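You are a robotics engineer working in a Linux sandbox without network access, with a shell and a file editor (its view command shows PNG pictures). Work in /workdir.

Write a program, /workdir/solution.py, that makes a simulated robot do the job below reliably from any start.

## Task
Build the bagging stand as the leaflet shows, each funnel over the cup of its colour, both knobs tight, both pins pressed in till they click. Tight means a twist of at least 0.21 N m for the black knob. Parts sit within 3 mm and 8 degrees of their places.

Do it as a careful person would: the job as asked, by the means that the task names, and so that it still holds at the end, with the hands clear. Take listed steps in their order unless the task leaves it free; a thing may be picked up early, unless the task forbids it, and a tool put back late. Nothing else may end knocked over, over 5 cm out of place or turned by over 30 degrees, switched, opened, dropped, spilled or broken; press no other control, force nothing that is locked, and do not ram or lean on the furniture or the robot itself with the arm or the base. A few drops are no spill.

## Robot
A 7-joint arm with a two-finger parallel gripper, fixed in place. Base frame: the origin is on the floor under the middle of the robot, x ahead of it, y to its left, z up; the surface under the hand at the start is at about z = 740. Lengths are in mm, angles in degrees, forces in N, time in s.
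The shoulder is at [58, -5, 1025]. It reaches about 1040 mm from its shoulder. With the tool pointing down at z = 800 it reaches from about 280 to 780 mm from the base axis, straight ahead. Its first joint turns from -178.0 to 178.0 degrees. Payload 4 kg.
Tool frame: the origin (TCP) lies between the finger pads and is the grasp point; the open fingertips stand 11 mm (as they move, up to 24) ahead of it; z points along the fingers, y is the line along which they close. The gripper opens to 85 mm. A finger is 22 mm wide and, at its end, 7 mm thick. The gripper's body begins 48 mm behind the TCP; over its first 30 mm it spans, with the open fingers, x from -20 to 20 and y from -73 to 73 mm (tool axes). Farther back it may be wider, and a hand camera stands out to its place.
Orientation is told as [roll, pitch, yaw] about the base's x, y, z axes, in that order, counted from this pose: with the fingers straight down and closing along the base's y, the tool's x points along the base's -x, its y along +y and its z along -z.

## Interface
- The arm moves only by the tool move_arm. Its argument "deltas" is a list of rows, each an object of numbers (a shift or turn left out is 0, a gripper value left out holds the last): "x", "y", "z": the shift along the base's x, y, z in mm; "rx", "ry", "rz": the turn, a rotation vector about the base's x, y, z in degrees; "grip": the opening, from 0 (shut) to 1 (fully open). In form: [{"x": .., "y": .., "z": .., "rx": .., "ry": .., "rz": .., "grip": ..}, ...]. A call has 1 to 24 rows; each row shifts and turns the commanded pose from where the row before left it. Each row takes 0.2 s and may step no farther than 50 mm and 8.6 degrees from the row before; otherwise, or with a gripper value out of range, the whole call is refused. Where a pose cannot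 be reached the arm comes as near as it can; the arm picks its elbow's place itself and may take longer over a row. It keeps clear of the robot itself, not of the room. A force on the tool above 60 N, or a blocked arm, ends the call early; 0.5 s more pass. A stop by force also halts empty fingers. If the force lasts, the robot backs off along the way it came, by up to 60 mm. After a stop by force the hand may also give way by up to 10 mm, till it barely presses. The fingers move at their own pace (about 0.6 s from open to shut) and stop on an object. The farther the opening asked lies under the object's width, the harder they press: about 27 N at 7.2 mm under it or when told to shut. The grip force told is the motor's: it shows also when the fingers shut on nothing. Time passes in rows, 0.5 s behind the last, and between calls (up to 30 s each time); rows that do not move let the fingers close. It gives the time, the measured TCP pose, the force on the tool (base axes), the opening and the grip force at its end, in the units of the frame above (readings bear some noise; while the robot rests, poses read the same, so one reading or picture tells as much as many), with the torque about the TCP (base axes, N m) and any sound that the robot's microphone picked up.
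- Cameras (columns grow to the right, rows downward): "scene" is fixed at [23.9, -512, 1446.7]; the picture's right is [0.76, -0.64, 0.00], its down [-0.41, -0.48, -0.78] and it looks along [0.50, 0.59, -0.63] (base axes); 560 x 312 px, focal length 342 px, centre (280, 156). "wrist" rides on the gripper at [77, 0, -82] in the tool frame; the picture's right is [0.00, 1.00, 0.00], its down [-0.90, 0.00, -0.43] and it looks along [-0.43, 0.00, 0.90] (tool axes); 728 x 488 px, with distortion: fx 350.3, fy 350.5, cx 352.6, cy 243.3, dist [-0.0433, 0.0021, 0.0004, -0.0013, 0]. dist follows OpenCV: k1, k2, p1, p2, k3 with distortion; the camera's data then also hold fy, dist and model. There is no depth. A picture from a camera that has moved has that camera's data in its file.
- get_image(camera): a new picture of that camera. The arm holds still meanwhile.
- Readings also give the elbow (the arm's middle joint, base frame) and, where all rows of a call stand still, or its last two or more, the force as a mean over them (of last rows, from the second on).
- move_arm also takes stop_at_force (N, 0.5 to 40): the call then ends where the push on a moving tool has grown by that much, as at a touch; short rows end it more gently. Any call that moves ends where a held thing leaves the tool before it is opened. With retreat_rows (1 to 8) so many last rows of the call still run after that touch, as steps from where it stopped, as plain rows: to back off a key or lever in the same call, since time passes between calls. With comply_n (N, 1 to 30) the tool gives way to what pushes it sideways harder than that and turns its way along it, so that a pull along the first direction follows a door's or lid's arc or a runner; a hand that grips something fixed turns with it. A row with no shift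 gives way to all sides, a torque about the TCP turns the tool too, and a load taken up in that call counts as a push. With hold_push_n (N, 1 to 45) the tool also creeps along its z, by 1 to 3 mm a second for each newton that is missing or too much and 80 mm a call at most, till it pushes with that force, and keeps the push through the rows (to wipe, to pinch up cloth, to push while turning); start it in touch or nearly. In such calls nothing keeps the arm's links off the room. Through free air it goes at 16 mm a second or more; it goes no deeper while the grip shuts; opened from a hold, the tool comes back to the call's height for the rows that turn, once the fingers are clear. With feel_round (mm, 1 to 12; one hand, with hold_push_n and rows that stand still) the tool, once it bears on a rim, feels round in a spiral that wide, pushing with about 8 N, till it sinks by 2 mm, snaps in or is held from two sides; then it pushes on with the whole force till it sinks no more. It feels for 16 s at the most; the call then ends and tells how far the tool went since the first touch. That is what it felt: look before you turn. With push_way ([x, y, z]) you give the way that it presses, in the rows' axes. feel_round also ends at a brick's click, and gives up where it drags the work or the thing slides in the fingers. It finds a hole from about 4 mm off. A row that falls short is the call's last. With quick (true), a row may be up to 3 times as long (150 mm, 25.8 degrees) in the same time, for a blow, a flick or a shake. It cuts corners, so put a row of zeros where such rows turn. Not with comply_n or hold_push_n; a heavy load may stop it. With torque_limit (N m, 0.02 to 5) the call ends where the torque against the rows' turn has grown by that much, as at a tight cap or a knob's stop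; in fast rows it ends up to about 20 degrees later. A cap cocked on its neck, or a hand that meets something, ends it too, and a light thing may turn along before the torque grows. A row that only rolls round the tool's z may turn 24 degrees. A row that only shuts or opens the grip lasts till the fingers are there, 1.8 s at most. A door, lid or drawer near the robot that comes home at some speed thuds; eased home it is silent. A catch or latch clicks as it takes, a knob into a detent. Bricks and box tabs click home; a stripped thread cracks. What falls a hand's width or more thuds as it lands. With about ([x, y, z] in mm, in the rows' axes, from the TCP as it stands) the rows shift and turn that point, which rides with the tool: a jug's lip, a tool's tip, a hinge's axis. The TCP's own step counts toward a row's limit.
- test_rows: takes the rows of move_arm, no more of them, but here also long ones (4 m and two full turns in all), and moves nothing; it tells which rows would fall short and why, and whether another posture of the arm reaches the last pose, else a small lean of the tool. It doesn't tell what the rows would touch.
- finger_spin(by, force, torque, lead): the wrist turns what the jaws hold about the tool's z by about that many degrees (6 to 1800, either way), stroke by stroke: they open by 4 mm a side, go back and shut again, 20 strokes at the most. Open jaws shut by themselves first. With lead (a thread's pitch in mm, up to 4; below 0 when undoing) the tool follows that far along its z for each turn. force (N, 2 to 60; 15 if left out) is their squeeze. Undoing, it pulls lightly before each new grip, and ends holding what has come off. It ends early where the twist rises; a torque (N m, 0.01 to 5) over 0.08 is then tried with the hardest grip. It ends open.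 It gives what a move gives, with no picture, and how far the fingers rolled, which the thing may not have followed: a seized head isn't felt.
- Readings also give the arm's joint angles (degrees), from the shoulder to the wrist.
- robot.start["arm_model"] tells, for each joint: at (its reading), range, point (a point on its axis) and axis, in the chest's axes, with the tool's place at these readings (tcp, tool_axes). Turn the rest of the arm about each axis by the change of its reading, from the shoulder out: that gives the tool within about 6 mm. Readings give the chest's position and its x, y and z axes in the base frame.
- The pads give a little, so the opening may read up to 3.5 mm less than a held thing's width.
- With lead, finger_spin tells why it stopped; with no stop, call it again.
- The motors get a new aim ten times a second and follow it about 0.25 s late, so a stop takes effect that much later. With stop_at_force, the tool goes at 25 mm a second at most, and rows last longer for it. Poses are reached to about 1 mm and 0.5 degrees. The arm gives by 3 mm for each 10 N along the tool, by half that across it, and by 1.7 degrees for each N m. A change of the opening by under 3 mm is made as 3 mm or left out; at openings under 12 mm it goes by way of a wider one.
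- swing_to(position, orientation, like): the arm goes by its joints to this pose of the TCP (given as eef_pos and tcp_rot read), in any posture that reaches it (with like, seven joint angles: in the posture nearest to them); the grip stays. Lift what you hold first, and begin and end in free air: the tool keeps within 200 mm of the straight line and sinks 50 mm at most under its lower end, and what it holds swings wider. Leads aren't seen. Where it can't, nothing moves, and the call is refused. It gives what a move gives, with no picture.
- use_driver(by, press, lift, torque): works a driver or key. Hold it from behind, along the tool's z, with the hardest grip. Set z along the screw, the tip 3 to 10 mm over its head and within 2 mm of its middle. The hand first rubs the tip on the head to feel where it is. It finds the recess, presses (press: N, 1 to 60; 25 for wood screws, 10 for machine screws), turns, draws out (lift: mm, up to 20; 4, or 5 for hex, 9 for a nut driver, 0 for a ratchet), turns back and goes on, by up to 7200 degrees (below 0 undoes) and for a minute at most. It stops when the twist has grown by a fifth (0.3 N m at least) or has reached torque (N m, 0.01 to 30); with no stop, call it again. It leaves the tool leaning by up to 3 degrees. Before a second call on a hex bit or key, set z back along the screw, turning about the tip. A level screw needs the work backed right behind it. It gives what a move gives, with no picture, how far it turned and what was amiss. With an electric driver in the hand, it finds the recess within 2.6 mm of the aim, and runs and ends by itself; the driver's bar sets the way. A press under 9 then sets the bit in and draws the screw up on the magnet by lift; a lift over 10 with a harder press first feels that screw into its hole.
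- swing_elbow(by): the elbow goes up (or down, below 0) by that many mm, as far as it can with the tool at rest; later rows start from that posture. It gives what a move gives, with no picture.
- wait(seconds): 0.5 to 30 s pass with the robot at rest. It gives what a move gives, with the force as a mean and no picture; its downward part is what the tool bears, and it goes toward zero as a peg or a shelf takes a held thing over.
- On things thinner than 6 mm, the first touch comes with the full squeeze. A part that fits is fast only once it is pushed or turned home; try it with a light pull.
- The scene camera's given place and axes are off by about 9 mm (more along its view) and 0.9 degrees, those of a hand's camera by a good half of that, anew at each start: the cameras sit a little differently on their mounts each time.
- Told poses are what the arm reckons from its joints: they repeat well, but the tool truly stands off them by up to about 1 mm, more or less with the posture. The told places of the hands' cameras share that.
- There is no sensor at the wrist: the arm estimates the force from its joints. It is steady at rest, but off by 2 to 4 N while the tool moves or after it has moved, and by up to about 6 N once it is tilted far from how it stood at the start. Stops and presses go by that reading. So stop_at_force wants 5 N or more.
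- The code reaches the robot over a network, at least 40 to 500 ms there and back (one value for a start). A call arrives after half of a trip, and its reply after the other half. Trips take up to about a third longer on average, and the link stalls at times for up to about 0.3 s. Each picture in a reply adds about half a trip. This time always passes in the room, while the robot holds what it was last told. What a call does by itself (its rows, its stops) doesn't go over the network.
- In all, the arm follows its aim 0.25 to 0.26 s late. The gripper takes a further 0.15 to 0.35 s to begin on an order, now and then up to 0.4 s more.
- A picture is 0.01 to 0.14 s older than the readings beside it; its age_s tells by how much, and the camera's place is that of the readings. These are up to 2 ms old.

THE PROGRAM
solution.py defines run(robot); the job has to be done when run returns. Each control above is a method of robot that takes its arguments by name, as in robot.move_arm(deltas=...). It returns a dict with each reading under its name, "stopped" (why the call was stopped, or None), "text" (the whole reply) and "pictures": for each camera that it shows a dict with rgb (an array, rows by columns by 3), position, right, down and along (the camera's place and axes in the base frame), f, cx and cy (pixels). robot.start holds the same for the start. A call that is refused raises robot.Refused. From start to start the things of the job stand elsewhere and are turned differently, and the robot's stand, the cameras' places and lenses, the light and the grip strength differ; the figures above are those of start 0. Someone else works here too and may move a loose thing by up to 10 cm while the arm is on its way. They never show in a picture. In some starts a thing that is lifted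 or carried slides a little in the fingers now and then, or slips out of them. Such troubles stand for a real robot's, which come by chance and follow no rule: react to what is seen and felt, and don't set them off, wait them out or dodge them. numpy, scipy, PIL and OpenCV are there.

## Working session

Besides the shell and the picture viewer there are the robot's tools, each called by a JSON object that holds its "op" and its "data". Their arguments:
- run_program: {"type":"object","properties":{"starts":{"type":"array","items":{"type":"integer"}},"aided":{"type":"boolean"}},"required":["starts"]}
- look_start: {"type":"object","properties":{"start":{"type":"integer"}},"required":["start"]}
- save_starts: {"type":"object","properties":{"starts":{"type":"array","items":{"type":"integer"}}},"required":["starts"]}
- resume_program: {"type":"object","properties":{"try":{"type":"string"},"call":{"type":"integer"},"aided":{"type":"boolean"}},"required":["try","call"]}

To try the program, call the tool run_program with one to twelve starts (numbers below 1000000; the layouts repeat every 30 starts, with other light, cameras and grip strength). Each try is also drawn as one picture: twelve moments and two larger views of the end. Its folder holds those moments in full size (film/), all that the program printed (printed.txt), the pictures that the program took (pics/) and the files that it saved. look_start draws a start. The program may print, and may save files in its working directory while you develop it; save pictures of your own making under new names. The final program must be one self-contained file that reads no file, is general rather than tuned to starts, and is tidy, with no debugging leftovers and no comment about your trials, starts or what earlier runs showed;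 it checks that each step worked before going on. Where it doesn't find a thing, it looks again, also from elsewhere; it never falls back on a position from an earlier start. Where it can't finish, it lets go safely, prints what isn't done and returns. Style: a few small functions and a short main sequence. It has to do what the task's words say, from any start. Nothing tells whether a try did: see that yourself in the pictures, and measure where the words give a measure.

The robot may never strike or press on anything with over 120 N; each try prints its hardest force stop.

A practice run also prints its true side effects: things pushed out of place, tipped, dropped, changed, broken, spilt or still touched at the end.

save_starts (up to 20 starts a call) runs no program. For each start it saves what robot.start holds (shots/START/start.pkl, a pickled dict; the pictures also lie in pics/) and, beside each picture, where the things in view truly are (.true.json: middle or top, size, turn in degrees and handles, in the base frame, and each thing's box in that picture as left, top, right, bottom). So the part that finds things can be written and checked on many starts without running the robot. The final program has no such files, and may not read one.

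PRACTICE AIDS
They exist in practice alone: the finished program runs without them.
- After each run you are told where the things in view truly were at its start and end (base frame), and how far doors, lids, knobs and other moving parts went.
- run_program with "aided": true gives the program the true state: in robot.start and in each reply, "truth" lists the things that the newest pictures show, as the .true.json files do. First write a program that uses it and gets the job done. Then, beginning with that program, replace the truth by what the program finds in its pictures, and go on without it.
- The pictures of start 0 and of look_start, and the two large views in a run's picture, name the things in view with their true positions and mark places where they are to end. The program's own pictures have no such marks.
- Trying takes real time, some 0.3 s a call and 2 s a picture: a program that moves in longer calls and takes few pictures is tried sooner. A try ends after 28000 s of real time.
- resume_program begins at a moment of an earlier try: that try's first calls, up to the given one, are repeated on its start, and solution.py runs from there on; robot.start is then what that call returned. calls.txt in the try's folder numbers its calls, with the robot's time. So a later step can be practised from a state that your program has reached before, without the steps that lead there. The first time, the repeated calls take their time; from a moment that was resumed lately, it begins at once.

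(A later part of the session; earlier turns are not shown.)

View /tmp/a.png

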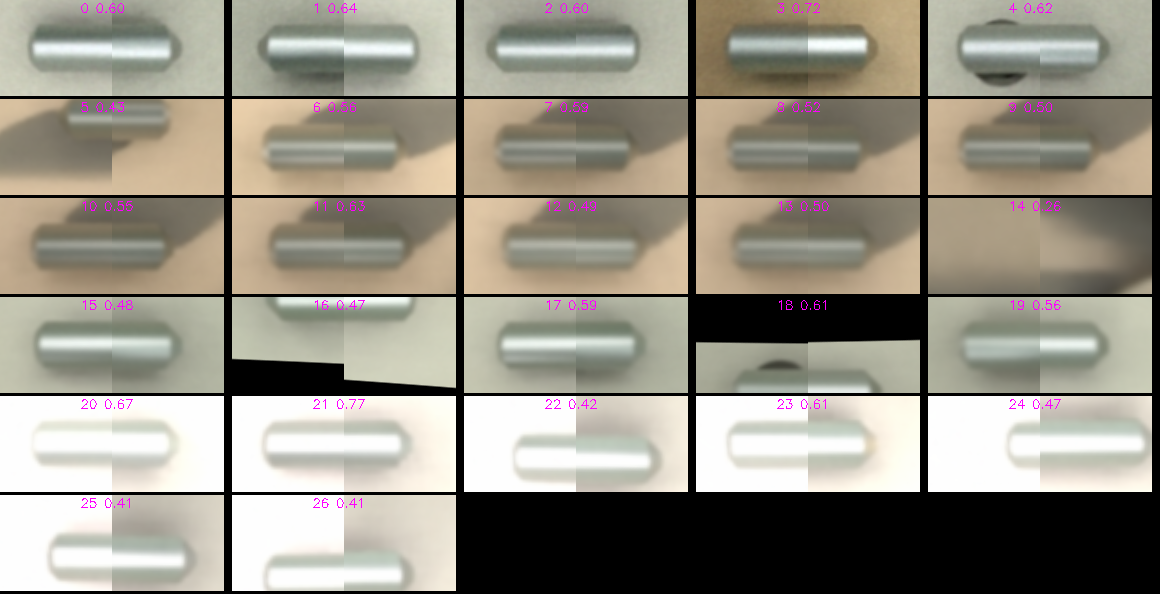

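```bash
cd /workdir && cat options.txt && wc -l dev/src/*.py
```

```text
dict(stop=0, then='/workdir/dev/x8.py')
   213 dev/src/10_geometry.py
    89 dev/src/20_models.py
   154 dev/src/30_fit.py
   365 dev/src/40_find.py
   269 dev/src/50_arm.py
   237 dev/src/60_plan.py
   199 dev/src/70_bench.py
   433 dev/src/80_work.py
    59 dev/src/90_main.py
  2018 total
```

```bash
cd /workdir && cat dev/src/10_geometry.py dev/src/20_models.py
```

```text
"""Builds the bagging stand of the leaflet. Lengths are in mm, angles in degrees."""
import itertools
from contextlib import suppress
from dataclasses import dataclass, field, replace
from functools import cached_property, lru_cache

import cv2
import numpy as np
from numpy.linalg import inv, norm
from scipy import ndimage
from scipy.spatial.transform import Rotation
# dbg-begin
import os, pickle, time, traceback
np.set_printoptions(precision=2, suppress=True, linewidth=200)
LOG, SHOTS, VERBOSE, BARS = [], {}, False, []
def log(*a): LOG.append(" ".join(f"{x:.2f}" if isinstance(x, (float, np.floating)) else str(x) for x in a))
# dbg-end

# ---------------------------------------------------------------- geometry

X, Y, Z = np.eye(3)
TOOL_DOWN = np.diag([-1.0, 1.0, -1.0])


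def unit(v):
    return v / (norm(v, axis=-1, keepdims=True) + 1e-12)


def wrap(angle):
    return (angle + 180) % 360 - 180


def turn(rotation_vector):
    return cv2.Rodrigues(np.radians(np.array(rotation_vector, float)))[0]


def turn_of(rotation):
    return Rotation.from_matrix(rotation).as_rotvec(degrees=True)


def angle_between(a, b):
    return np.degrees(np.arctan2(norm(np.cross(a, b)), np.dot(a, b)))


def turn_onto(a, b):
    """The shortest rotation that takes direction a to direction b."""
    axis = np.cross(a, b)
    if norm(axis) < 1e-9:
        axis = np.cross(a, X if abs(a[0]) < 0.9 else Y)
    return turn(unit(axis) * angle_between(a, b))


def pose(place=(0, 0, 0), rotation=np.eye(3)):
    matrix = np.eye(4)
    matrix[:3, :3], matrix[:3, 3] = rotation, place
    return matrix


def nudge(six):
    return pose(six[:3], turn(six[3:]))


def apply(frame, points):
    return np.asarray(points, float) @ frame[:3, :3].T + frame[:3, 3]


def apply_to_edges(frame, edges):
    return np.c_[apply(frame, edges[:, :3]), edges[:, 3:] @ frame[:3, :3].T]


def ring(radius, height, count):
    """Points on a level circle and their tangents."""
    angles = (np.arange(count) + 0.5) * 2 * np.pi / count
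    out = np.c_[np.cos(angles), np.sin(angles), np.zeros(count)]
    return np.c_[radius * out + height * Z, -out[:, 1], out[:, 0], out[:, 2]]


def stroke(a, b, spacing):
    """Points on a straight edge and their tangents."""
    count = int(np.clip(norm(b - a) / spacing, 1, 24))
    share = (np.arange(count)[:, None] + 0.5) / count
    return np.c_[a + share * (b - a), np.tile(unit(b - a), (count, 1))]


class Lathe:
    """A solid of revolution about z, from the (radius, height) corners of its section."""
    CELL = 0.1

    def __init__(self, *section, spacing=2.5):
        self.section, self.spacing = np.array(section, float), spacing
        radius, height = self.section.max(0)
        self.section[:, 1] -= height / 2
        self.half = np.array([radius, radius, height / 2])
        self.span = self.half[1:] + 4
        solid = np.zeros((int(2 * self.span[1] / self.CELL) + 2, int(self.span[0] / self.CELL) + 2), np.uint8)
        cv2.fillPoly(solid, [np.round((self.section + [0, self.span[1]]) / self.CELL).astype(np.int32)], 1)
        self.table = self.CELL * (ndimage.distance_transform_edt(1 - solid) - ndimage.distance_transform_edt(solid))
        rings = [ring(r, z, int(np.clip(5.5 * r / spacing, 10, 48))) for r, z in self.section if r > 0]
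        self.rims = np.vstack(rings)
        self.hull = self.rims[:, :3]

    def distance(self, points):
        r, z = np.hypot(points[..., 0], points[..., 1]), points[..., 2]
        r_in, z_in = np.minimum(r, self.span[0]), np.clip(z, -self.span[1], self.span[1])
        near = self.table[((z_in + self.span[1]) / self.CELL + 0.5).astype(int), (r_in / self.CELL + 0.5).astype(int)]
        return near + np.hypot(r - r_in, z - z_in)

    def edges(self, eye):
        """Its rims, and the lines where its flanks turn away from the eye."""
        found = [self.rims]
        for (r1, z1), (r2, z2) in zip(self.section, self.section[1:]):
            if z2 - z1 > 1.2 * self.spacing:
                cosine = (r1 + (r2 - r1) / (z2 - z1) * (eye[2] - z1)) / (np.hypot(*eye[:2]) + 1e-9)
                for side in (-1, 1) if abs(cosine) < 1 else ():
                    angle = np.arctan2(eye[1], eye[0]) + side * np.arccos(cosine)
                    out = np.array([np.cos(angle), np.sin(angle), 0])
                    found.append(stroke(r1 * out + z1 * Z, r2 * out + z2 * Z, self.spacing))
        return np.vstack(found)

    @lru_cache(maxsize=32)
    def skin(self, spacing):
        outline = np.vstack([np.linspace(a, b, 1 + int(norm(b - a) / spacing), endpoint=False)
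                             for a, b in zip(self.section, np.roll(self.section, -1, 0))])
        return np.vstack([ring(r, z, 6 + int(6.3 * r / spacing))[:, :3] for r, z in outline if r > 0])


class Block:
    """A box about the origin, with (x, y, radius) bores along z."""

    def __init__(self, size, bores=(), lines=()):
        self.half, self.bores = np.array(size) / 2, bores
        self.hull = np.array(list(itertools.product((-1, 1), repeat=3))) * self.half
        pairs = [(a, b) for a, b in itertools.combinations(self.hull, 2) if np.count_nonzero(a - b) == 1]
        rims = [stroke(np.array(a, float), np.array(b, float), 2.5) for a, b in [*pairs, *lines]]
        for (x, y, radius), side in itertools.product(bores, (-1, 1)):
            rims.append(ring(radius, side * self.half[2], int(np.clip(2.2 * radius, 16, 32))) + [x, y, 0, 0, 0, 0])
        self.rims = np.vstack(rims)

    def distance(self, points):
        over = abs(points) - self.half
        gap = norm(np.maximum(over, 0), axis=-1) + np.minimum(over.max(-1), 0)
        for x, y, radius in self.bores:
            gap = np.maximum(gap, radius - np.hypot(points[..., 0] - x, points[..., 1] - y))
        return gap

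    def edges(self, eye):
        return self.rims

    @lru_cache(maxsize=32)
    def skin(self, spacing):
        grid = np.array(list(itertools.product(*[np.linspace(-h, h, 2 + int(2 * h / spacing)) for h in self.half])))
        return grid[np.isclose(abs(grid), self.half).any(1)]


@dataclass(eq=False)
class Thing:
    name: str
    shape: object
    pose: np.ndarray
    colour: str = ""
    score: float = 0.0
    checked: bool = False   # whether its pose is known well enough to take it
    hints: tuple = ()       # poses in which it may well be found
    grazable: float = 0.0   # by how much its berth may be cut

    @property
    def place(self):
        return self.pose[:3, 3]

    @property
    def corners(self):
        return apply(self.pose, self.shape.hull)

    @cached_property
    def bounds(self):
        return self.corners.min(0), self.corners.max(0)

    def skin(self, spacing):
        """Points all over its outside."""
        return apply(self.pose, self.shape.skin(spacing))

    def moved(self, frame):
        return replace(self, pose=frame @ self.pose)

    def local(self, points):
        return (points - self.place) @ self.pose[:3, :3]

    def distance(self, points):
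        return self.shape.distance(self.local(points)) + self.grazable

    def hides(self, points, eye):
        """Which of the points lie behind this thing, seen from the eye."""
        start = self.local(points)
        way = self.local(eye) - start
        cuts = (np.array([-1, 1])[:, None, None] * self.shape.half - start) / (way + 1e-9)
        enter, leave = np.maximum(cuts.min(0).max(1), 0), np.minimum(cuts.max(0).min(1), 1)
        hidden = leave > enter
        if hidden.any():
            along = np.linspace(enter[hidden], leave[hidden], 32)[..., None]
            hidden[hidden] = (self.shape.distance(start[hidden] + along * way[hidden]) < -0.25).any(0)
        return hidden


def box(name, low, high, bores=()):
    low, high = np.array(low, float), np.array(high, float)
    middle = (low + high) / 2
    return Thing(name, Block(abs(high - low), [(x - middle[0], y - middle[1], r) for x, y, r in bores]), pose(middle))


def standing(name, shape, x, y, z):
    return Thing(name, shape, pose((x, y, z + shape.half[2])))


# ---------------------------------------------------------------- the kit and the hand
# The board's frame lies on the table under the board's middle: x to the robot's right, y away from it.
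# The stand's base is loose on the board; its frame is the same as long as it has not been pushed.

TABLE_Z = 740
BOARD_TOP, BASE_TOP, ROD_TOP = 9, 25, 123
ROW_Y, SEAT_X, ROD_X = 97, (-72, 0, 72), (-124, 124)
PIN_X, PIN_Y = -60, (27, -5)

CUP = Lathe((0, 0), (20.5, 0), (20.5, 52), (18.5, 52), (18.5, 2), (0, 2))
FUNNEL = Lathe((10.7, 0), (12, 0), (13, 2), (13, 20), (18, 20), (18, 23), (14, 23), (28, 46), (28, 60),
               (25.7, 60), (25.7, 46), (10.7, 23))
TUBE = Lathe((4.7, 0), (9, 0), (9, 70), (4.7, 70))
WASHER = Lathe((4.7, 0), (11, 0), (11, 8), (4.7, 8))
KNOB = Lathe((4.3, 0), (9, 0), (9, 6), (14.8, 6), (14.8, 18), (4.3, 18))
PIN = Lathe((0, 0), (3, 0), (3, 49.5), (1, 52), (0, 52))
ROD = Lathe((0, 0), (4, 0), (4, ROD_TOP - BASE_TOP - 1.5), (2.8, ROD_TOP - BASE_TOP), (0, ROD_TOP - BASE_TOP))
BRIDGE = Block((276, 48, 8), [(x, 0, 13.7) for x in SEAT_X] + [(x, 0, 4.7) for x in ROD_X])
PAD = Block((150, 56, 11), [(-60, y, 3.8) for y in (-16, 16)], [((-45, -28, 5.5), (-45, 28, 5.5))])
KEEPER = Block((54, 18, 12), [(x, 0, 3.8) for x in (-16, 16)])

TABLE = box("table", (-2000, -2000, -100), (2000, 2000, 0))
BOARD = box("board", (-370, -160, 0), (370, 160, BOARD_TOP))
BASE = box("base", (-142, -27, BOARD_TOP), (142, 137, BASE_TOP),
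           [(x, ROW_Y, 21.3) for x in SEAT_X] + [(PIN_X, y, 3.2) for y in PIN_Y])
RODS = [standing("rod", ROD, x, ROW_Y, BASE_TOP) for x in ROD_X]
RACKS = [box("rack", (-322, -90, BOARD_TOP), (-278, 150, 31), [(-300, y, 13.7) for y in (-60, 30, 120)]),
         box("rack", (-233, -90, BOARD_TOP), (-177, 150, 17), [(-205, y, 21.3) for y in (-60, 30, 120)]),
         box("rack", (275, 120, BOARD_TOP), (345, 140, 24.5), [(x, 130, 3.8) for x in (288, 332)])]
PEGS = [standing("peg", Lathe((0, 0), (radius, 0), (radius, height), (0, height)), x, y, BOARD_TOP)
        for radius, height, places in ((3.8, 20, [(190, 130), (245, 130)]), (3.8, 4, [(190, 70), (245, 70)]),
                                       (3.6, 6, [(310, 75), (310, 13)]), (2.7, 6, [(220, 6), (220, -26)]))
        for x, y in places]
CLEATS = ([box("cleat", (x - 5, -130, BOARD_TOP), (x + 5, -70, 21)) for x in (-36, 36)]
          + [box("cleat", (x - 5, -143, BOARD_TOP), (x + 5, -77, 17)) for x in (210, 300)]
          + [box("cleat", (x - 4, -104, BOARD_TOP), (x + 4, -96, 27)) for x in ROD_X]
          + [box("rack", (-233, -90, BOARD_TOP), (-177, 150, 11))])
STAND, FITTINGS = [BASE, *RODS], [BOARD, *RACKS, *PEGS]
NEXT_BENCH = [box("neighbour", (450, 20, 0), (900, 330, 35)), box("neighbour", (450, 280, 0), (900, 500, 270))]

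# The leaflet's frame lies on the table under the middle of its lower edge; the sheet leans back from there.
LEAFLET_SLOPE = pose((0, 0, 2), turn(62 * X))
LEAFLET_GRID = ([((x, -140, 1), (x, 126, 1)) for x in (-203, -101.5, 0, 101.5, 203)]
                + [((-203, y, 1), (203, y, 1)) for y in (-140, -51, 37)])
LEAFLET = Thing("leaflet", Block((420, 297, 2), lines=LEAFLET_GRID), LEAFLET_SLOPE @ pose((0, 148.5, -1)))
BEHIND_LEAFLET = Thing("leaflet", Block((420, 297, 200)), LEAFLET_SLOPE @ pose((0, 148.5, -102)))
FUNNELS_ON_LEAFLET = [apply(LEAFLET_SLOPE, ring(5, 0, 12)[:, :3] + (x, 62, 0)) for x in (127, 150, 173)]


CAMERA_AT = (77, 0, -82)
# The edges that the open fingers show to the hand camera, in the tool's frame.
FINGER_EDGES = np.vstack([stroke(np.multiply(a, (1, side, 1)), np.multiply(b, (1, side, 1)), 1.5) for side in (-1, 1)
                          for a, b in (((-11.2, 42.5, -19), (-11.2, 42.5, 7)), ((-7, 42.5, 11), (7, 42.5, 11)),
                                       ((11, 44.5, 11), (11, 48.5, 11)), ((11, 43.5, -21), (11, 43.5, 8)),
                                       ((11, 48.6, -13), (11, 48.6, 9)))])


def fingertip(width):
    """How far the fingertips stand ahead of the TCP at this opening."""
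    return np.sqrt(57.5 ** 2 - (width / 2 - 5.5) ** 2) - 33


def link(a, b, breadth):
    """A finger link between two joints in the tool's y-z plane."""
    a, b = np.array([0, *a]), np.array([0, *b])
    along = unit(b - a)
    return Thing("hand", Block((breadth, 12, norm(b - a) + 10)), pose((a + b) / 2, np.c_[X, np.cross(along, X), along]))


@lru_cache(maxsize=None)
def hand(width):
    """The gripper, its cameras and the wrist as boxes in the tool's frame."""
    face, tip = width / 2, fingertip(width)
    knuckle = (min(62.5, 56 + 0.14 * width), -63.5 - 0.27 * width)
    finger = [box("pad", (-11, face, tip - 37.5), (11, face + 7.5, tip)),
              box("hand", (-10, face + 7, tip - 42), (10, face + 13.5, tip - 6)),
              link((face + 7.5, tip - 44.5), (face + 25.5, tip - 51), 28),
              link((face + 7.5, tip - 44.5), (13, -77.5), 39),
              link((face + 25.5, tip - 51), knuckle, 36),
              link((30.6, -83.5), knuckle, 28)]
    body = [box("hand", (-18, -28, -80), (18, 28, -48)),
            box("hand", (-20, -42, -105), (20, 42, -70)),
            box("hand", (-56, -17, -122), (-30, 17, -82)),
            box("hand", (30, -47, -172), (82, 47, -132)),
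            box("camera", (60, -18, -128), (102, 18, -82)),
            Thing("hand", Lathe((0, 0), (46, 0), (46, 160), (39, 200), (39, 255), (0, 255)), pose((0, 0, -227)))]
    return finger + [part.moved(pose(rotation=turn(180 * Z))) for part in finger] + body
```

```bash
cd /workdir && cat dev/src/30_fit.py && sed -n 1,200p dev/src/40_find.py
```

```text
# ---------------------------------------------------------------- fitting shapes to pictures

class View:
    """A picture of the hand camera, with the pose of the hand that took it."""

    def __init__(self, picture, tool, width, mount, correction):
        self.picture, self.rgb, self.tool, self.mount = picture, picture["rgb"], tool, mount
        self.smooth = cv2.GaussianBlur(self.rgb.astype(np.float32), (0, 0), 0.6)
        self.lens = picture.get("dist", np.zeros(5))
        self.hand = [part.moved(self.tool) for part in hand(round(width)) if part.place[2] > -65]
        self.correct(correction)

    def correct(self, correction):
        """Takes in how the camera differs from its data: shift, turn, focal length (per cent) and centre."""
        picture = self.picture
        self.camera = self.tool @ self.mount @ nudge(correction[:6])
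        self.focal = np.array([picture["f"], picture.get("fy", picture["f"])]) * (1 + correction[6] / 100)
        self.centre = np.array([picture["cx"], picture["cy"]]) + correction[7:]

    @property
    def eye(self):
        return self.camera[:3, 3]

    def project(self, points):
        """The pixels of points of the base frame; those out of the lens's field go far off."""
        seen = (points - self.eye) @ self.camera[:3, :3]
        depth = np.maximum(seen[..., 2], 1)
        x, y = np.clip(seen[..., 0] / depth, -1.7, 1.7), np.clip(seen[..., 1] / depth, -1.7, 1.7)
        k1, k2, p1, p2 = self.lens[:4]
        r2 = x * x + y * y
        gain = 1 + k1 * r2 + k2 * r2 * r2 + 2 * (p1 * y + p2 * x)
        return np.stack([x * gain + p2 * r2, y * gain + p1 * r2], -1) * self.focal + self.centre

    def frames(self, pixels, margin=3):
        return ((pixels > margin) & (pixels < np.array(self.rgb.shape[1::-1]) - 1 - margin)).all(-1)


def camera_pose(picture):
    axes = np.c_[picture["right"], picture["down"], picture["along"]]
    return pose(picture["position"], Rotation.from_matrix(axes).as_matrix())


def sample(image, pixels):
    return cv2.remap(image, pixels.astype(np.float32), None, cv2.INTER_LINEAR)


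def visible_edges(view, things, others):
    """The edge points of the things that nothing hides, with their tangents."""
    edges = np.vstack([apply_to_edges(thing.pose, thing.shape.edges(thing.local(view.eye))) for thing in things])
    edges = edges[view.frames(view.project(edges[:, :3]))]
    if len(edges):
        sights = unit(edges[:, :3] - view.eye)
        for thing in [*things, *others, *view.hand]:
            way, size = thing.place - view.eye, norm(thing.shape.half)
            if len(edges) and (sights @ way).max() ** 2 > way @ way - size ** 2:
                shown = ~thing.hides(edges[:, :3], view.eye)
                edges, sights = edges[shown], sights[shown]
    return edges


def match_edges(view, edges, reach):
    """For each edge point: the way across the edge, the pixels to the picture's edge, and its clarity."""
    pixels = view.project(edges[:, :3])
    along = unit(view.project(edges[:, :3] + 0.05 * edges[:, 3:]) - pixels)
    across = along[:, ::-1] * [-1, 1]
    steps = np.arange(-reach - 1, reach + 1.1, 0.5)
    lines = pixels[:, None] + steps[:, None] * across[:, None]
    colours = sum(sample(view.smooth, lines + side * along[:, None]) for side in (-1, 0, 1)) / 3
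    slope = norm(colours[:, 2:] - colours[:, :-2], axis=2)
    before, peak, after = slope[:, :-2], slope[:, 1:-1], slope[:, 2:]
    contrast = peak / (colours[:, 2:-2].mean(2) + 40)
    merit = ((peak >= before) & (peak > after)) * np.sqrt(contrast) * np.exp(-(steps[2:-2] / reach) ** 2)
    best = np.arange(len(edges)), merit.argmax(1)
    offset = steps[2:-2][best[1]] + 0.25 * (before - after)[best] / np.minimum((before + after - 2 * peak)[best], -1e-6)
    clarity = np.clip((contrast[best] - 0.02) / 0.05, 0, 1) * (merit[best] > 0)
    return across, np.clip(offset, -reach - 1, reach + 1), clarity


def twist_rows(points, gradients, frame):
    """How much small shifts and turns of a frame move its points along the gradients."""
    points, gradients = (points - frame[:3, 3]) @ frame[:3, :3], gradients @ frame[:3, :3]
    return np.c_[gradients, np.radians(np.cross(points, gradients))]


def edge_equations(view, edges, reach, frame):
    """Rows for a move of the frame (six) and a correction of the camera (nine), then the offset to meet and its weight."""
    across, offset, clarity = match_edges(view, edges, reach)
    seen = (edges[:, :3] - view.eye) @ view.camera[:3, :3]
    sideways = across * view.focal / seen[:, 2:]
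    outward = (sideways * seen[:, :2]).sum(1)
    gradients = np.c_[sideways, -outward / seen[:, 2]] @ view.camera[:3, :3].T
    return np.c_[twist_rows(edges[:, :3], gradients, frame), -twist_rows(edges[:, :3], gradients, view.camera),
                 outward / 100, across, offset, clarity]


def robust_step(rows, offsets, clarity, reach, spread, strayed):
    """Least squares that heeds no outliers, with a pull back to where the fit began."""
    pull, step = 0.5 / np.square(spread), np.zeros(len(spread))
    for _ in range(4):
        weighted = rows.T * clarity / (1 + ((offsets - rows @ step) / (0.3 * reach)) ** 2)
        step = np.linalg.solve(weighted @ rows + np.diag(pull), weighted @ offsets - pull * strayed)
    return step


def fit(views, things, frame, spread, reaches, others=()):
    """Moves the frame that carries the things till their edges meet the pictures'. Gives it and a score (0 to 1)."""
    strayed, score = np.zeros(6), 0.0
    for reach in reaches:
        placed = [thing.moved(frame) for thing in things]
        seen = [(view, visible_edges(view, placed, others)) for view in views]
        rows = [edge_equations(view, edges, reach, frame) for view, edges in seen if len(edges)]
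        if sum(map(len, rows)) < 8:
            return frame, 0.0
        rows = np.vstack(rows)
        step = robust_step(rows[:, :6], rows[:, -2], rows[:, -1], reach, spread, strayed)
        frame, strayed = frame @ nudge(step), strayed + step
        score = np.mean(rows[:, -1] * np.exp(-0.5 * (rows[:, -2] - rows[:, :6] @ step) ** 2 / 0.7 ** 2))
    return frame, score


def refit(thing, views, others, spread=(5, 5, 5, 15, 15, 15), reaches=(5, 4, 3, 2, 2)):
    found, score = fit(views, [replace(thing, pose=np.eye(4))], thing.pose, spread, reaches, others)
    return replace(thing, pose=found, score=score)


def shift_by_fingers(views):
    """The camera's shift that lays the open fingers' edges on the mean of the views, where all else is blurred."""
    view, mean = views[0], np.mean([view.smooth.mean(2) for view in views], 0)
    strength = cv2.GaussianBlur(np.sqrt(np.hypot(*np.gradient(np.log(mean + 20)))), (0, 0), 1)
    steps = np.arange(-15, 15.1, 0.5)
    shifts = np.stack(np.meshgrid(steps, steps, 2 * steps[::2]), -1).reshape(len(steps), -1, 3)
    points = apply(view.tool, FINGER_EDGES[::3, :3])
    scores = [sample(strength, view.project(points - (row @ view.camera[:3, :3].T)[:, None])).sum(1) for row in shifts]
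    return shifts.reshape(-1, 3)[np.argmax(scores)]


def calibrate(views, board):
    """Fits the board's pose and the camera's correction together, on the board's edges and the fingers'."""
    spread = [30, 30, 1.5, 0.001, 0.001, 5] + [5, 5, 5, 0.5, 0.5, 0.5, 1, 3, 3]
    strayed = np.r_[np.zeros(6), shift_by_fingers(views), np.zeros(6)]
    for reach in (14, 10, 8, 6, 4, 3, 2, 2, 2):
        rows, placed = [], [thing.moved(board) for thing in STAND + FITTINGS]
        for view in views:
            view.correct(strayed[6:])
            edges, fingers = visible_edges(view, placed, []), apply_to_edges(view.tool, FINGER_EDGES)
            rows += [edge_equations(view, edges, reach, board)] if len(edges) else []
            rows += [edge_equations(view, fingers, 3, board) * (np.arange(17) >= 6)]
        rows = np.vstack(rows)
        step = robust_step(rows[:, :-2], rows[:, -2], rows[:, -1], reach, spread, strayed)
        board, strayed = board @ nudge(step[:6]), strayed + step
    sc = rows[:, -1] * np.exp(-rows[:, -2] ** 2); log("cal scores", sc[rows[:, 0] != 0].mean(), sc[rows[:, 0] == 0].mean())  # dbg
    return board, strayed[6:]


# ---------------------------------------------------------------- finding things

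def neutral_colours(view):
    """The picture as hue, saturation and brightness, with its grey surfaces made neutral and 1 bright."""
    pixels = view.smooth[::4, ::4].reshape(-1, 3)
    grey = pixels[(pixels.min(1) > 0.68 * pixels.max(1)) & (pixels.min(1) > 80)]
    return cv2.cvtColor(view.smooth / np.median(np.r_[grey, [[160] * 3]], 0).astype(np.float32), cv2.COLOR_RGB2HSV)


def disc(radius, inner=0):
    radii = np.hypot(*np.mgrid[-int(radius):int(radius) + 1, -int(radius):int(radius) + 1])
    return ((radii >= inner) & (radii <= radius)).astype(np.uint8)


def washer_mask(saturation, brightness, scale):
    """A white washer may look like the table; what marks it is a dark spot in a pale ring (scale: pixels per mm)."""
    shade, face = cv2.GaussianBlur(np.log(brightness + 0.1), (0, 0), scale), disc(8.2 * scale, 6.8 * scale)
    around = cv2.erode(shade, face)
    spots = (around - shade) * (around > -0.75) * (cv2.filter2D(saturation, -1, face / face.sum()) < 0.22)
    middles = (spots == cv2.dilate(spots, disc(16 * scale))) * np.clip((spots - 0.04) / 0.12, 0, 1)
    return cv2.dilate(middles, disc(11 * scale))


@lru_cache(maxsize=24)
def colour_masks(view):
    hue, saturation, brightness = np.moveaxis(neutral_colours(view), 2, 0)

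    def tinted(middle, spread, least):
        return (abs(wrap(hue - middle)) < spread) & (saturation > least)

    fingers = np.zeros(hue.shape, np.uint8)
    for part in view.hand:
        cv2.fillConvexPoly(fingers, cv2.convexHull(view.project(part.corners).astype(np.int32)), 1)
    glare = view.smooth[..., :2].min(2) > 246
    yellow = ndimage.binary_dilation(tinted(50, 14, 0.48), iterations=12, mask=glare & tinted(60, 25, 0.14))
    masks = dict(red=tinted(-4, 19, 0.48), yellow=yellow, blue=tinted(228, 24, 0.28), green=tinted(138, 40, 0.2),
                 wood=tinted(28, 12, 0.17), glare=glare,
                 black=np.clip((0.62 - brightness) / 0.2, 0, 1) * (saturation < 0.35),
                 white=washer_mask(saturation, brightness, view.focal[0] / (view.eye[2] - TABLE_Z - BOARD_TOP)))
    free = 1 - cv2.dilate(fingers, np.ones((11, 11)))
    return {colour: (255.0 * mask * free).astype(np.uint8) for colour, mask in dict(masks, free=1).items()}


def colour_at(view, colour, points):
    """Whether the picture shows the colour at these points of the base frame."""
    pixels = view.project(points).astype(np.float32)
    flat = np.pad(pixels.reshape(-1, 2), ((0, -(pixels.size // 2) % 1024), (0, 0))).reshape(-1, 1024, 2)
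    return sample(colour_masks(view)[colour], flat).ravel()[:pixels.size // 2].reshape(pixels.shape[:-1]) / 255


def find_board(views):
    """Matches the outline of the board's bare wood with the views. Gives its pose and how well it matches."""
    cell = 5
    x, y = np.meshgrid(np.arange(-300, 1200, cell), np.arange(-800, 1000, cell))
    ground = np.stack([x, y, np.full(x.shape, TABLE_Z + BOARD_TOP)], -1)
    votes = sum(2 * colour_at(view, "wood", ground) - colour_at(view, "free", ground) for view in views)
    around = np.stack([*np.meshgrid(*[np.arange(-450, 451, cell)] * 2), np.full((181, 181), 15)], -1)
    best = (0, None)
    for yaw in range(0, 360, 3):
        points = around @ turn(yaw * Z)
        outside = BOARD.distance(points - 10 * Z)
        wood = (outside < 0) & (BASE.distance(points) > 0)
        pattern = (2.0 * wood - (outside < 35)).astype(np.float32)
        match = cv2.filter2D(np.clip(votes, -1, 1), -1, pattern, borderType=cv2.BORDER_CONSTANT) / abs(pattern).sum()
        if match.max() > best[0]:
            best = (match.max(), pose(ground.reshape(-1, 3)[match.argmax()] - BOARD_TOP * Z, turn(yaw * Z)))
    return best[1], best[0]


def slants(image):
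    """An image's edges, all about equally strong, as vectors at twice the angle of their normals."""
    dx, dy = [cv2.Sobel(image, -1, *order, scale=1 / 8) for order in ((1, 0), (0, 1))]
    slant = np.dstack([(dx * dx - dy * dy).sum(2), 2 * (dx * dy).sum(2)])
    return slant / (norm(slant, axis=2, keepdims=True) + 20)


def slants_along(tangents):
    x, y = tangents[:, 0], tangents[:, 1]
    return np.c_[y * y - x * x, -2 * x * y]


def slide_search(views, thing, frame, ranges):
    """Slides the frame that carries a thing over x, y and yaw ranges, to where its edges show best."""
    shifts = np.array([(x, y, 0) for x in ranges[0] for y in ranges[1]], float)
    scores = np.zeros((len(ranges[2]), len(shifts)))
    for view in views:
        edges = thing.shape.edges(thing.moved(frame).local(view.eye))
        edges = edges[np.linspace(0, len(edges) - 1, 150).astype(int)]
        slant = cv2.GaussianBlur(slants(view.smooth) * (colour_masks(view)["free"][..., None] > 0), (0, 0), 2)
        for row, yaw in zip(scores, ranges[2]):
            placed = frame @ pose(rotation=turn(yaw * Z)) @ thing.pose
            points = apply(placed, edges[:, :3])
            wanted = slants_along(unit(view.project(apply(placed, edges[:, :3] + edges[:, 3:])) - view.project(points)))
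            row += (sample(slant, view.project(points + (shifts @ frame[:3, :3].T)[:, None])) * wanted).sum((1, 2))
    yaw, shift = np.unravel_index(scores.argmax(), scores.shape)
    start = frame @ pose(shifts[shift], turn(ranges[2][yaw] * Z))
    return fit(views, [thing], start, (8, 8, 1, 0.1, 0.1, 4), (6, 4, 3, 2, 2))


def find_leaflet(views, board):
    ranges = np.arange(-120, 121, 4), np.arange(-50, 51, 3), np.arange(-12, 12.1, 1)
    return slide_search(views, LEAFLET, board @ pose((0, 215, 0)), ranges)


def read_colour_order(views, leaflet):
    """The funnels' colours from left to right in the leaflet's picture from above."""
    def shown(order):
        return sum(colour_at(view, colour, apply(leaflet, spot)).sum()
                   for view in views for colour, spot in zip(order, FUNNELS_ON_LEAFLET))
    return max(itertools.permutations(("blue", "yellow", "red")), key=shown)


@lru_cache(maxsize=None)
def attitudes(shape):
    """The ways in which a part may be turned as it lies about."""
    if isinstance(shape, Block):
        return [turn(yaw * Z) @ turn(pitch * Y) @ turn(roll * X)
                for yaw in range(0, 180, 12) for pitch in (0, -18, 18) for roll in (0, -25, 25, 90)]
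    if shape is WASHER:
        return [np.eye(3)] + [turn(yaw * Z) @ turn(42 * Y) for yaw in range(0, 360, 45)]
    tilts = (0, 18, 36, 54, 72, 90) + (() if shape in (TUBE, PIN) else (110, 135, 180))
    return [turn(yaw * Z) @ turn(tilt * Y) for tilt in tilts
            for yaw in np.linspace(0, 360, 1 + int(23 * np.sin(np.radians(tilt))), endpoint=False)]


def masking(colour):
    """What may show in place of this colour where a thing of it is."""
    return {"red", "yellow", "blue", "green", "glare" if colour == "yellow" else colour} - {colour}


class Space:
    """A grid of points in the board's frame; tells how well each agrees with a colour in the views."""
    CELL = 3

    def __init__(self, views, board, low, high, blockers, false_leads):
        self.views, self.board, self.low, self.high, self.blockers = views, board, low, high, blockers
        self.false_leads = false_leads
        axes = [np.arange(a, b, self.CELL, dtype=np.float32) for a, b in zip(low, high)]
        layers = np.stack(np.meshgrid(*axes, indexing="ij"), -1)
        self.points = np.array([apply(board, layer).astype(np.float32) for layer in layers])
        self.pixels = [np.array([view.project(layer.reshape(-1, 3)).round().astype(np.int16) for layer in self.points])
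                       for view in views]

    def doubts(self, thing):
        """How often a find at that place has come to nothing."""
        return sum(norm(thing.place - lead) < 15 for lead in self.false_leads)

    def merit(self, thing):
        return thing.score * 0.5 ** self.doubts(thing)

    @lru_cache(maxsize=1)
    def agreement(self, colour):
        hits = sum(cv2.remap(colour_masks(view)[colour], pixels, None, cv2.INTER_NEAREST) / np.float32(255)
                   for view, pixels in zip(self.views, self.pixels))
        hits = hits.reshape(self.points.shape[:3])
        likely = hits > 1
        points, seen = self.points[likely], 0.3
        for view in self.views if len(points) else ():
            hidden = np.any([thing.hides(points, view.eye) for thing in self.blockers], 0)
            hit = colour_at(view, colour, points)
            others = sum(colour_at(view, other, points) for other in masking(colour))
            hits[likely] -= hit * hidden
            seen = seen + np.maximum(colour_at(view, "free", points) - 0.7 * others, hit) * ~hidden
        hits[likely] /= seen
        return hits * likely

    def spots(self, shape, colour, known):
        """The cells where the middle of such a part may be: in that colour, near a support, and on no other part."""
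        core = ndimage.uniform_filter(self.agreement(colour), max(3, int(1.2 * shape.half.min() / self.CELL) | 1))
        cells = np.argwhere(core > 0.4)
        points = self.points[tuple(cells.T)]
        gaps = np.array([thing.distance(points) for thing in known])
        free = (gaps > 0.5 * shape.half.min()).all(0)
        free &= gaps[[thing.name != "leaflet" for thing in known]].min(0) < shape.half.max() + 6
        for thing in known:
            level = abs(thing.local(points * (1, 1, 0) + thing.place * Z))
            free &= (level > thing.shape.half + 0.7 * shape.half.min()).any(1) | (thing.colour != colour)
        return cells[free][np.argsort(-core[tuple(cells[free].T)])[:5000]]

    def guesses(self, shape, colour, known):
        """For each spot of that colour, the poses that keep most of the shape inside it."""
        cells = self.spots(shape, colour, known)
        skin = shape.rims[np.linspace(0, len(shape.rims) - 1, 70).astype(int), :3]
        skin = np.r_[skin * (1 - 1.5 / shape.half), skin[::3] * (0.8, 0.8, 0.3)]
        padded, turns = np.pad(self.agreement(colour), 16), attitudes(shape)
        strides = np.array(padded.strides) // padded.itemsize
        cover = np.array([padded.ravel()[((cells + 16) @ strides)[:, None]
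                                         + np.round(skin @ way.T / self.CELL).astype(int) @ strides].mean(1)
                          for way in turns])
        while cover.size and cover.max() > 0.3:
            apart = norm((cells - cells[cover.max(0).argmax()])[:, :2], axis=1) * self.CELL
            near = apart < 4 + 0.7 * shape.half.max()
            local, cells_near = cover[:, near], cells[near]
            ranked = sorted({0, *np.argsort(-local.max(1))[:8]})
            yield [pose(self.points[tuple(cells_near[local[k].argmax()])], self.board[:3, :3] @ turns[k]) for k in ranked]
            cover, cells = cover[:, ~near], cells[~near]


def unexplained(view, known):
    """A mask of the picture without the hand and without the edges of known things."""
```

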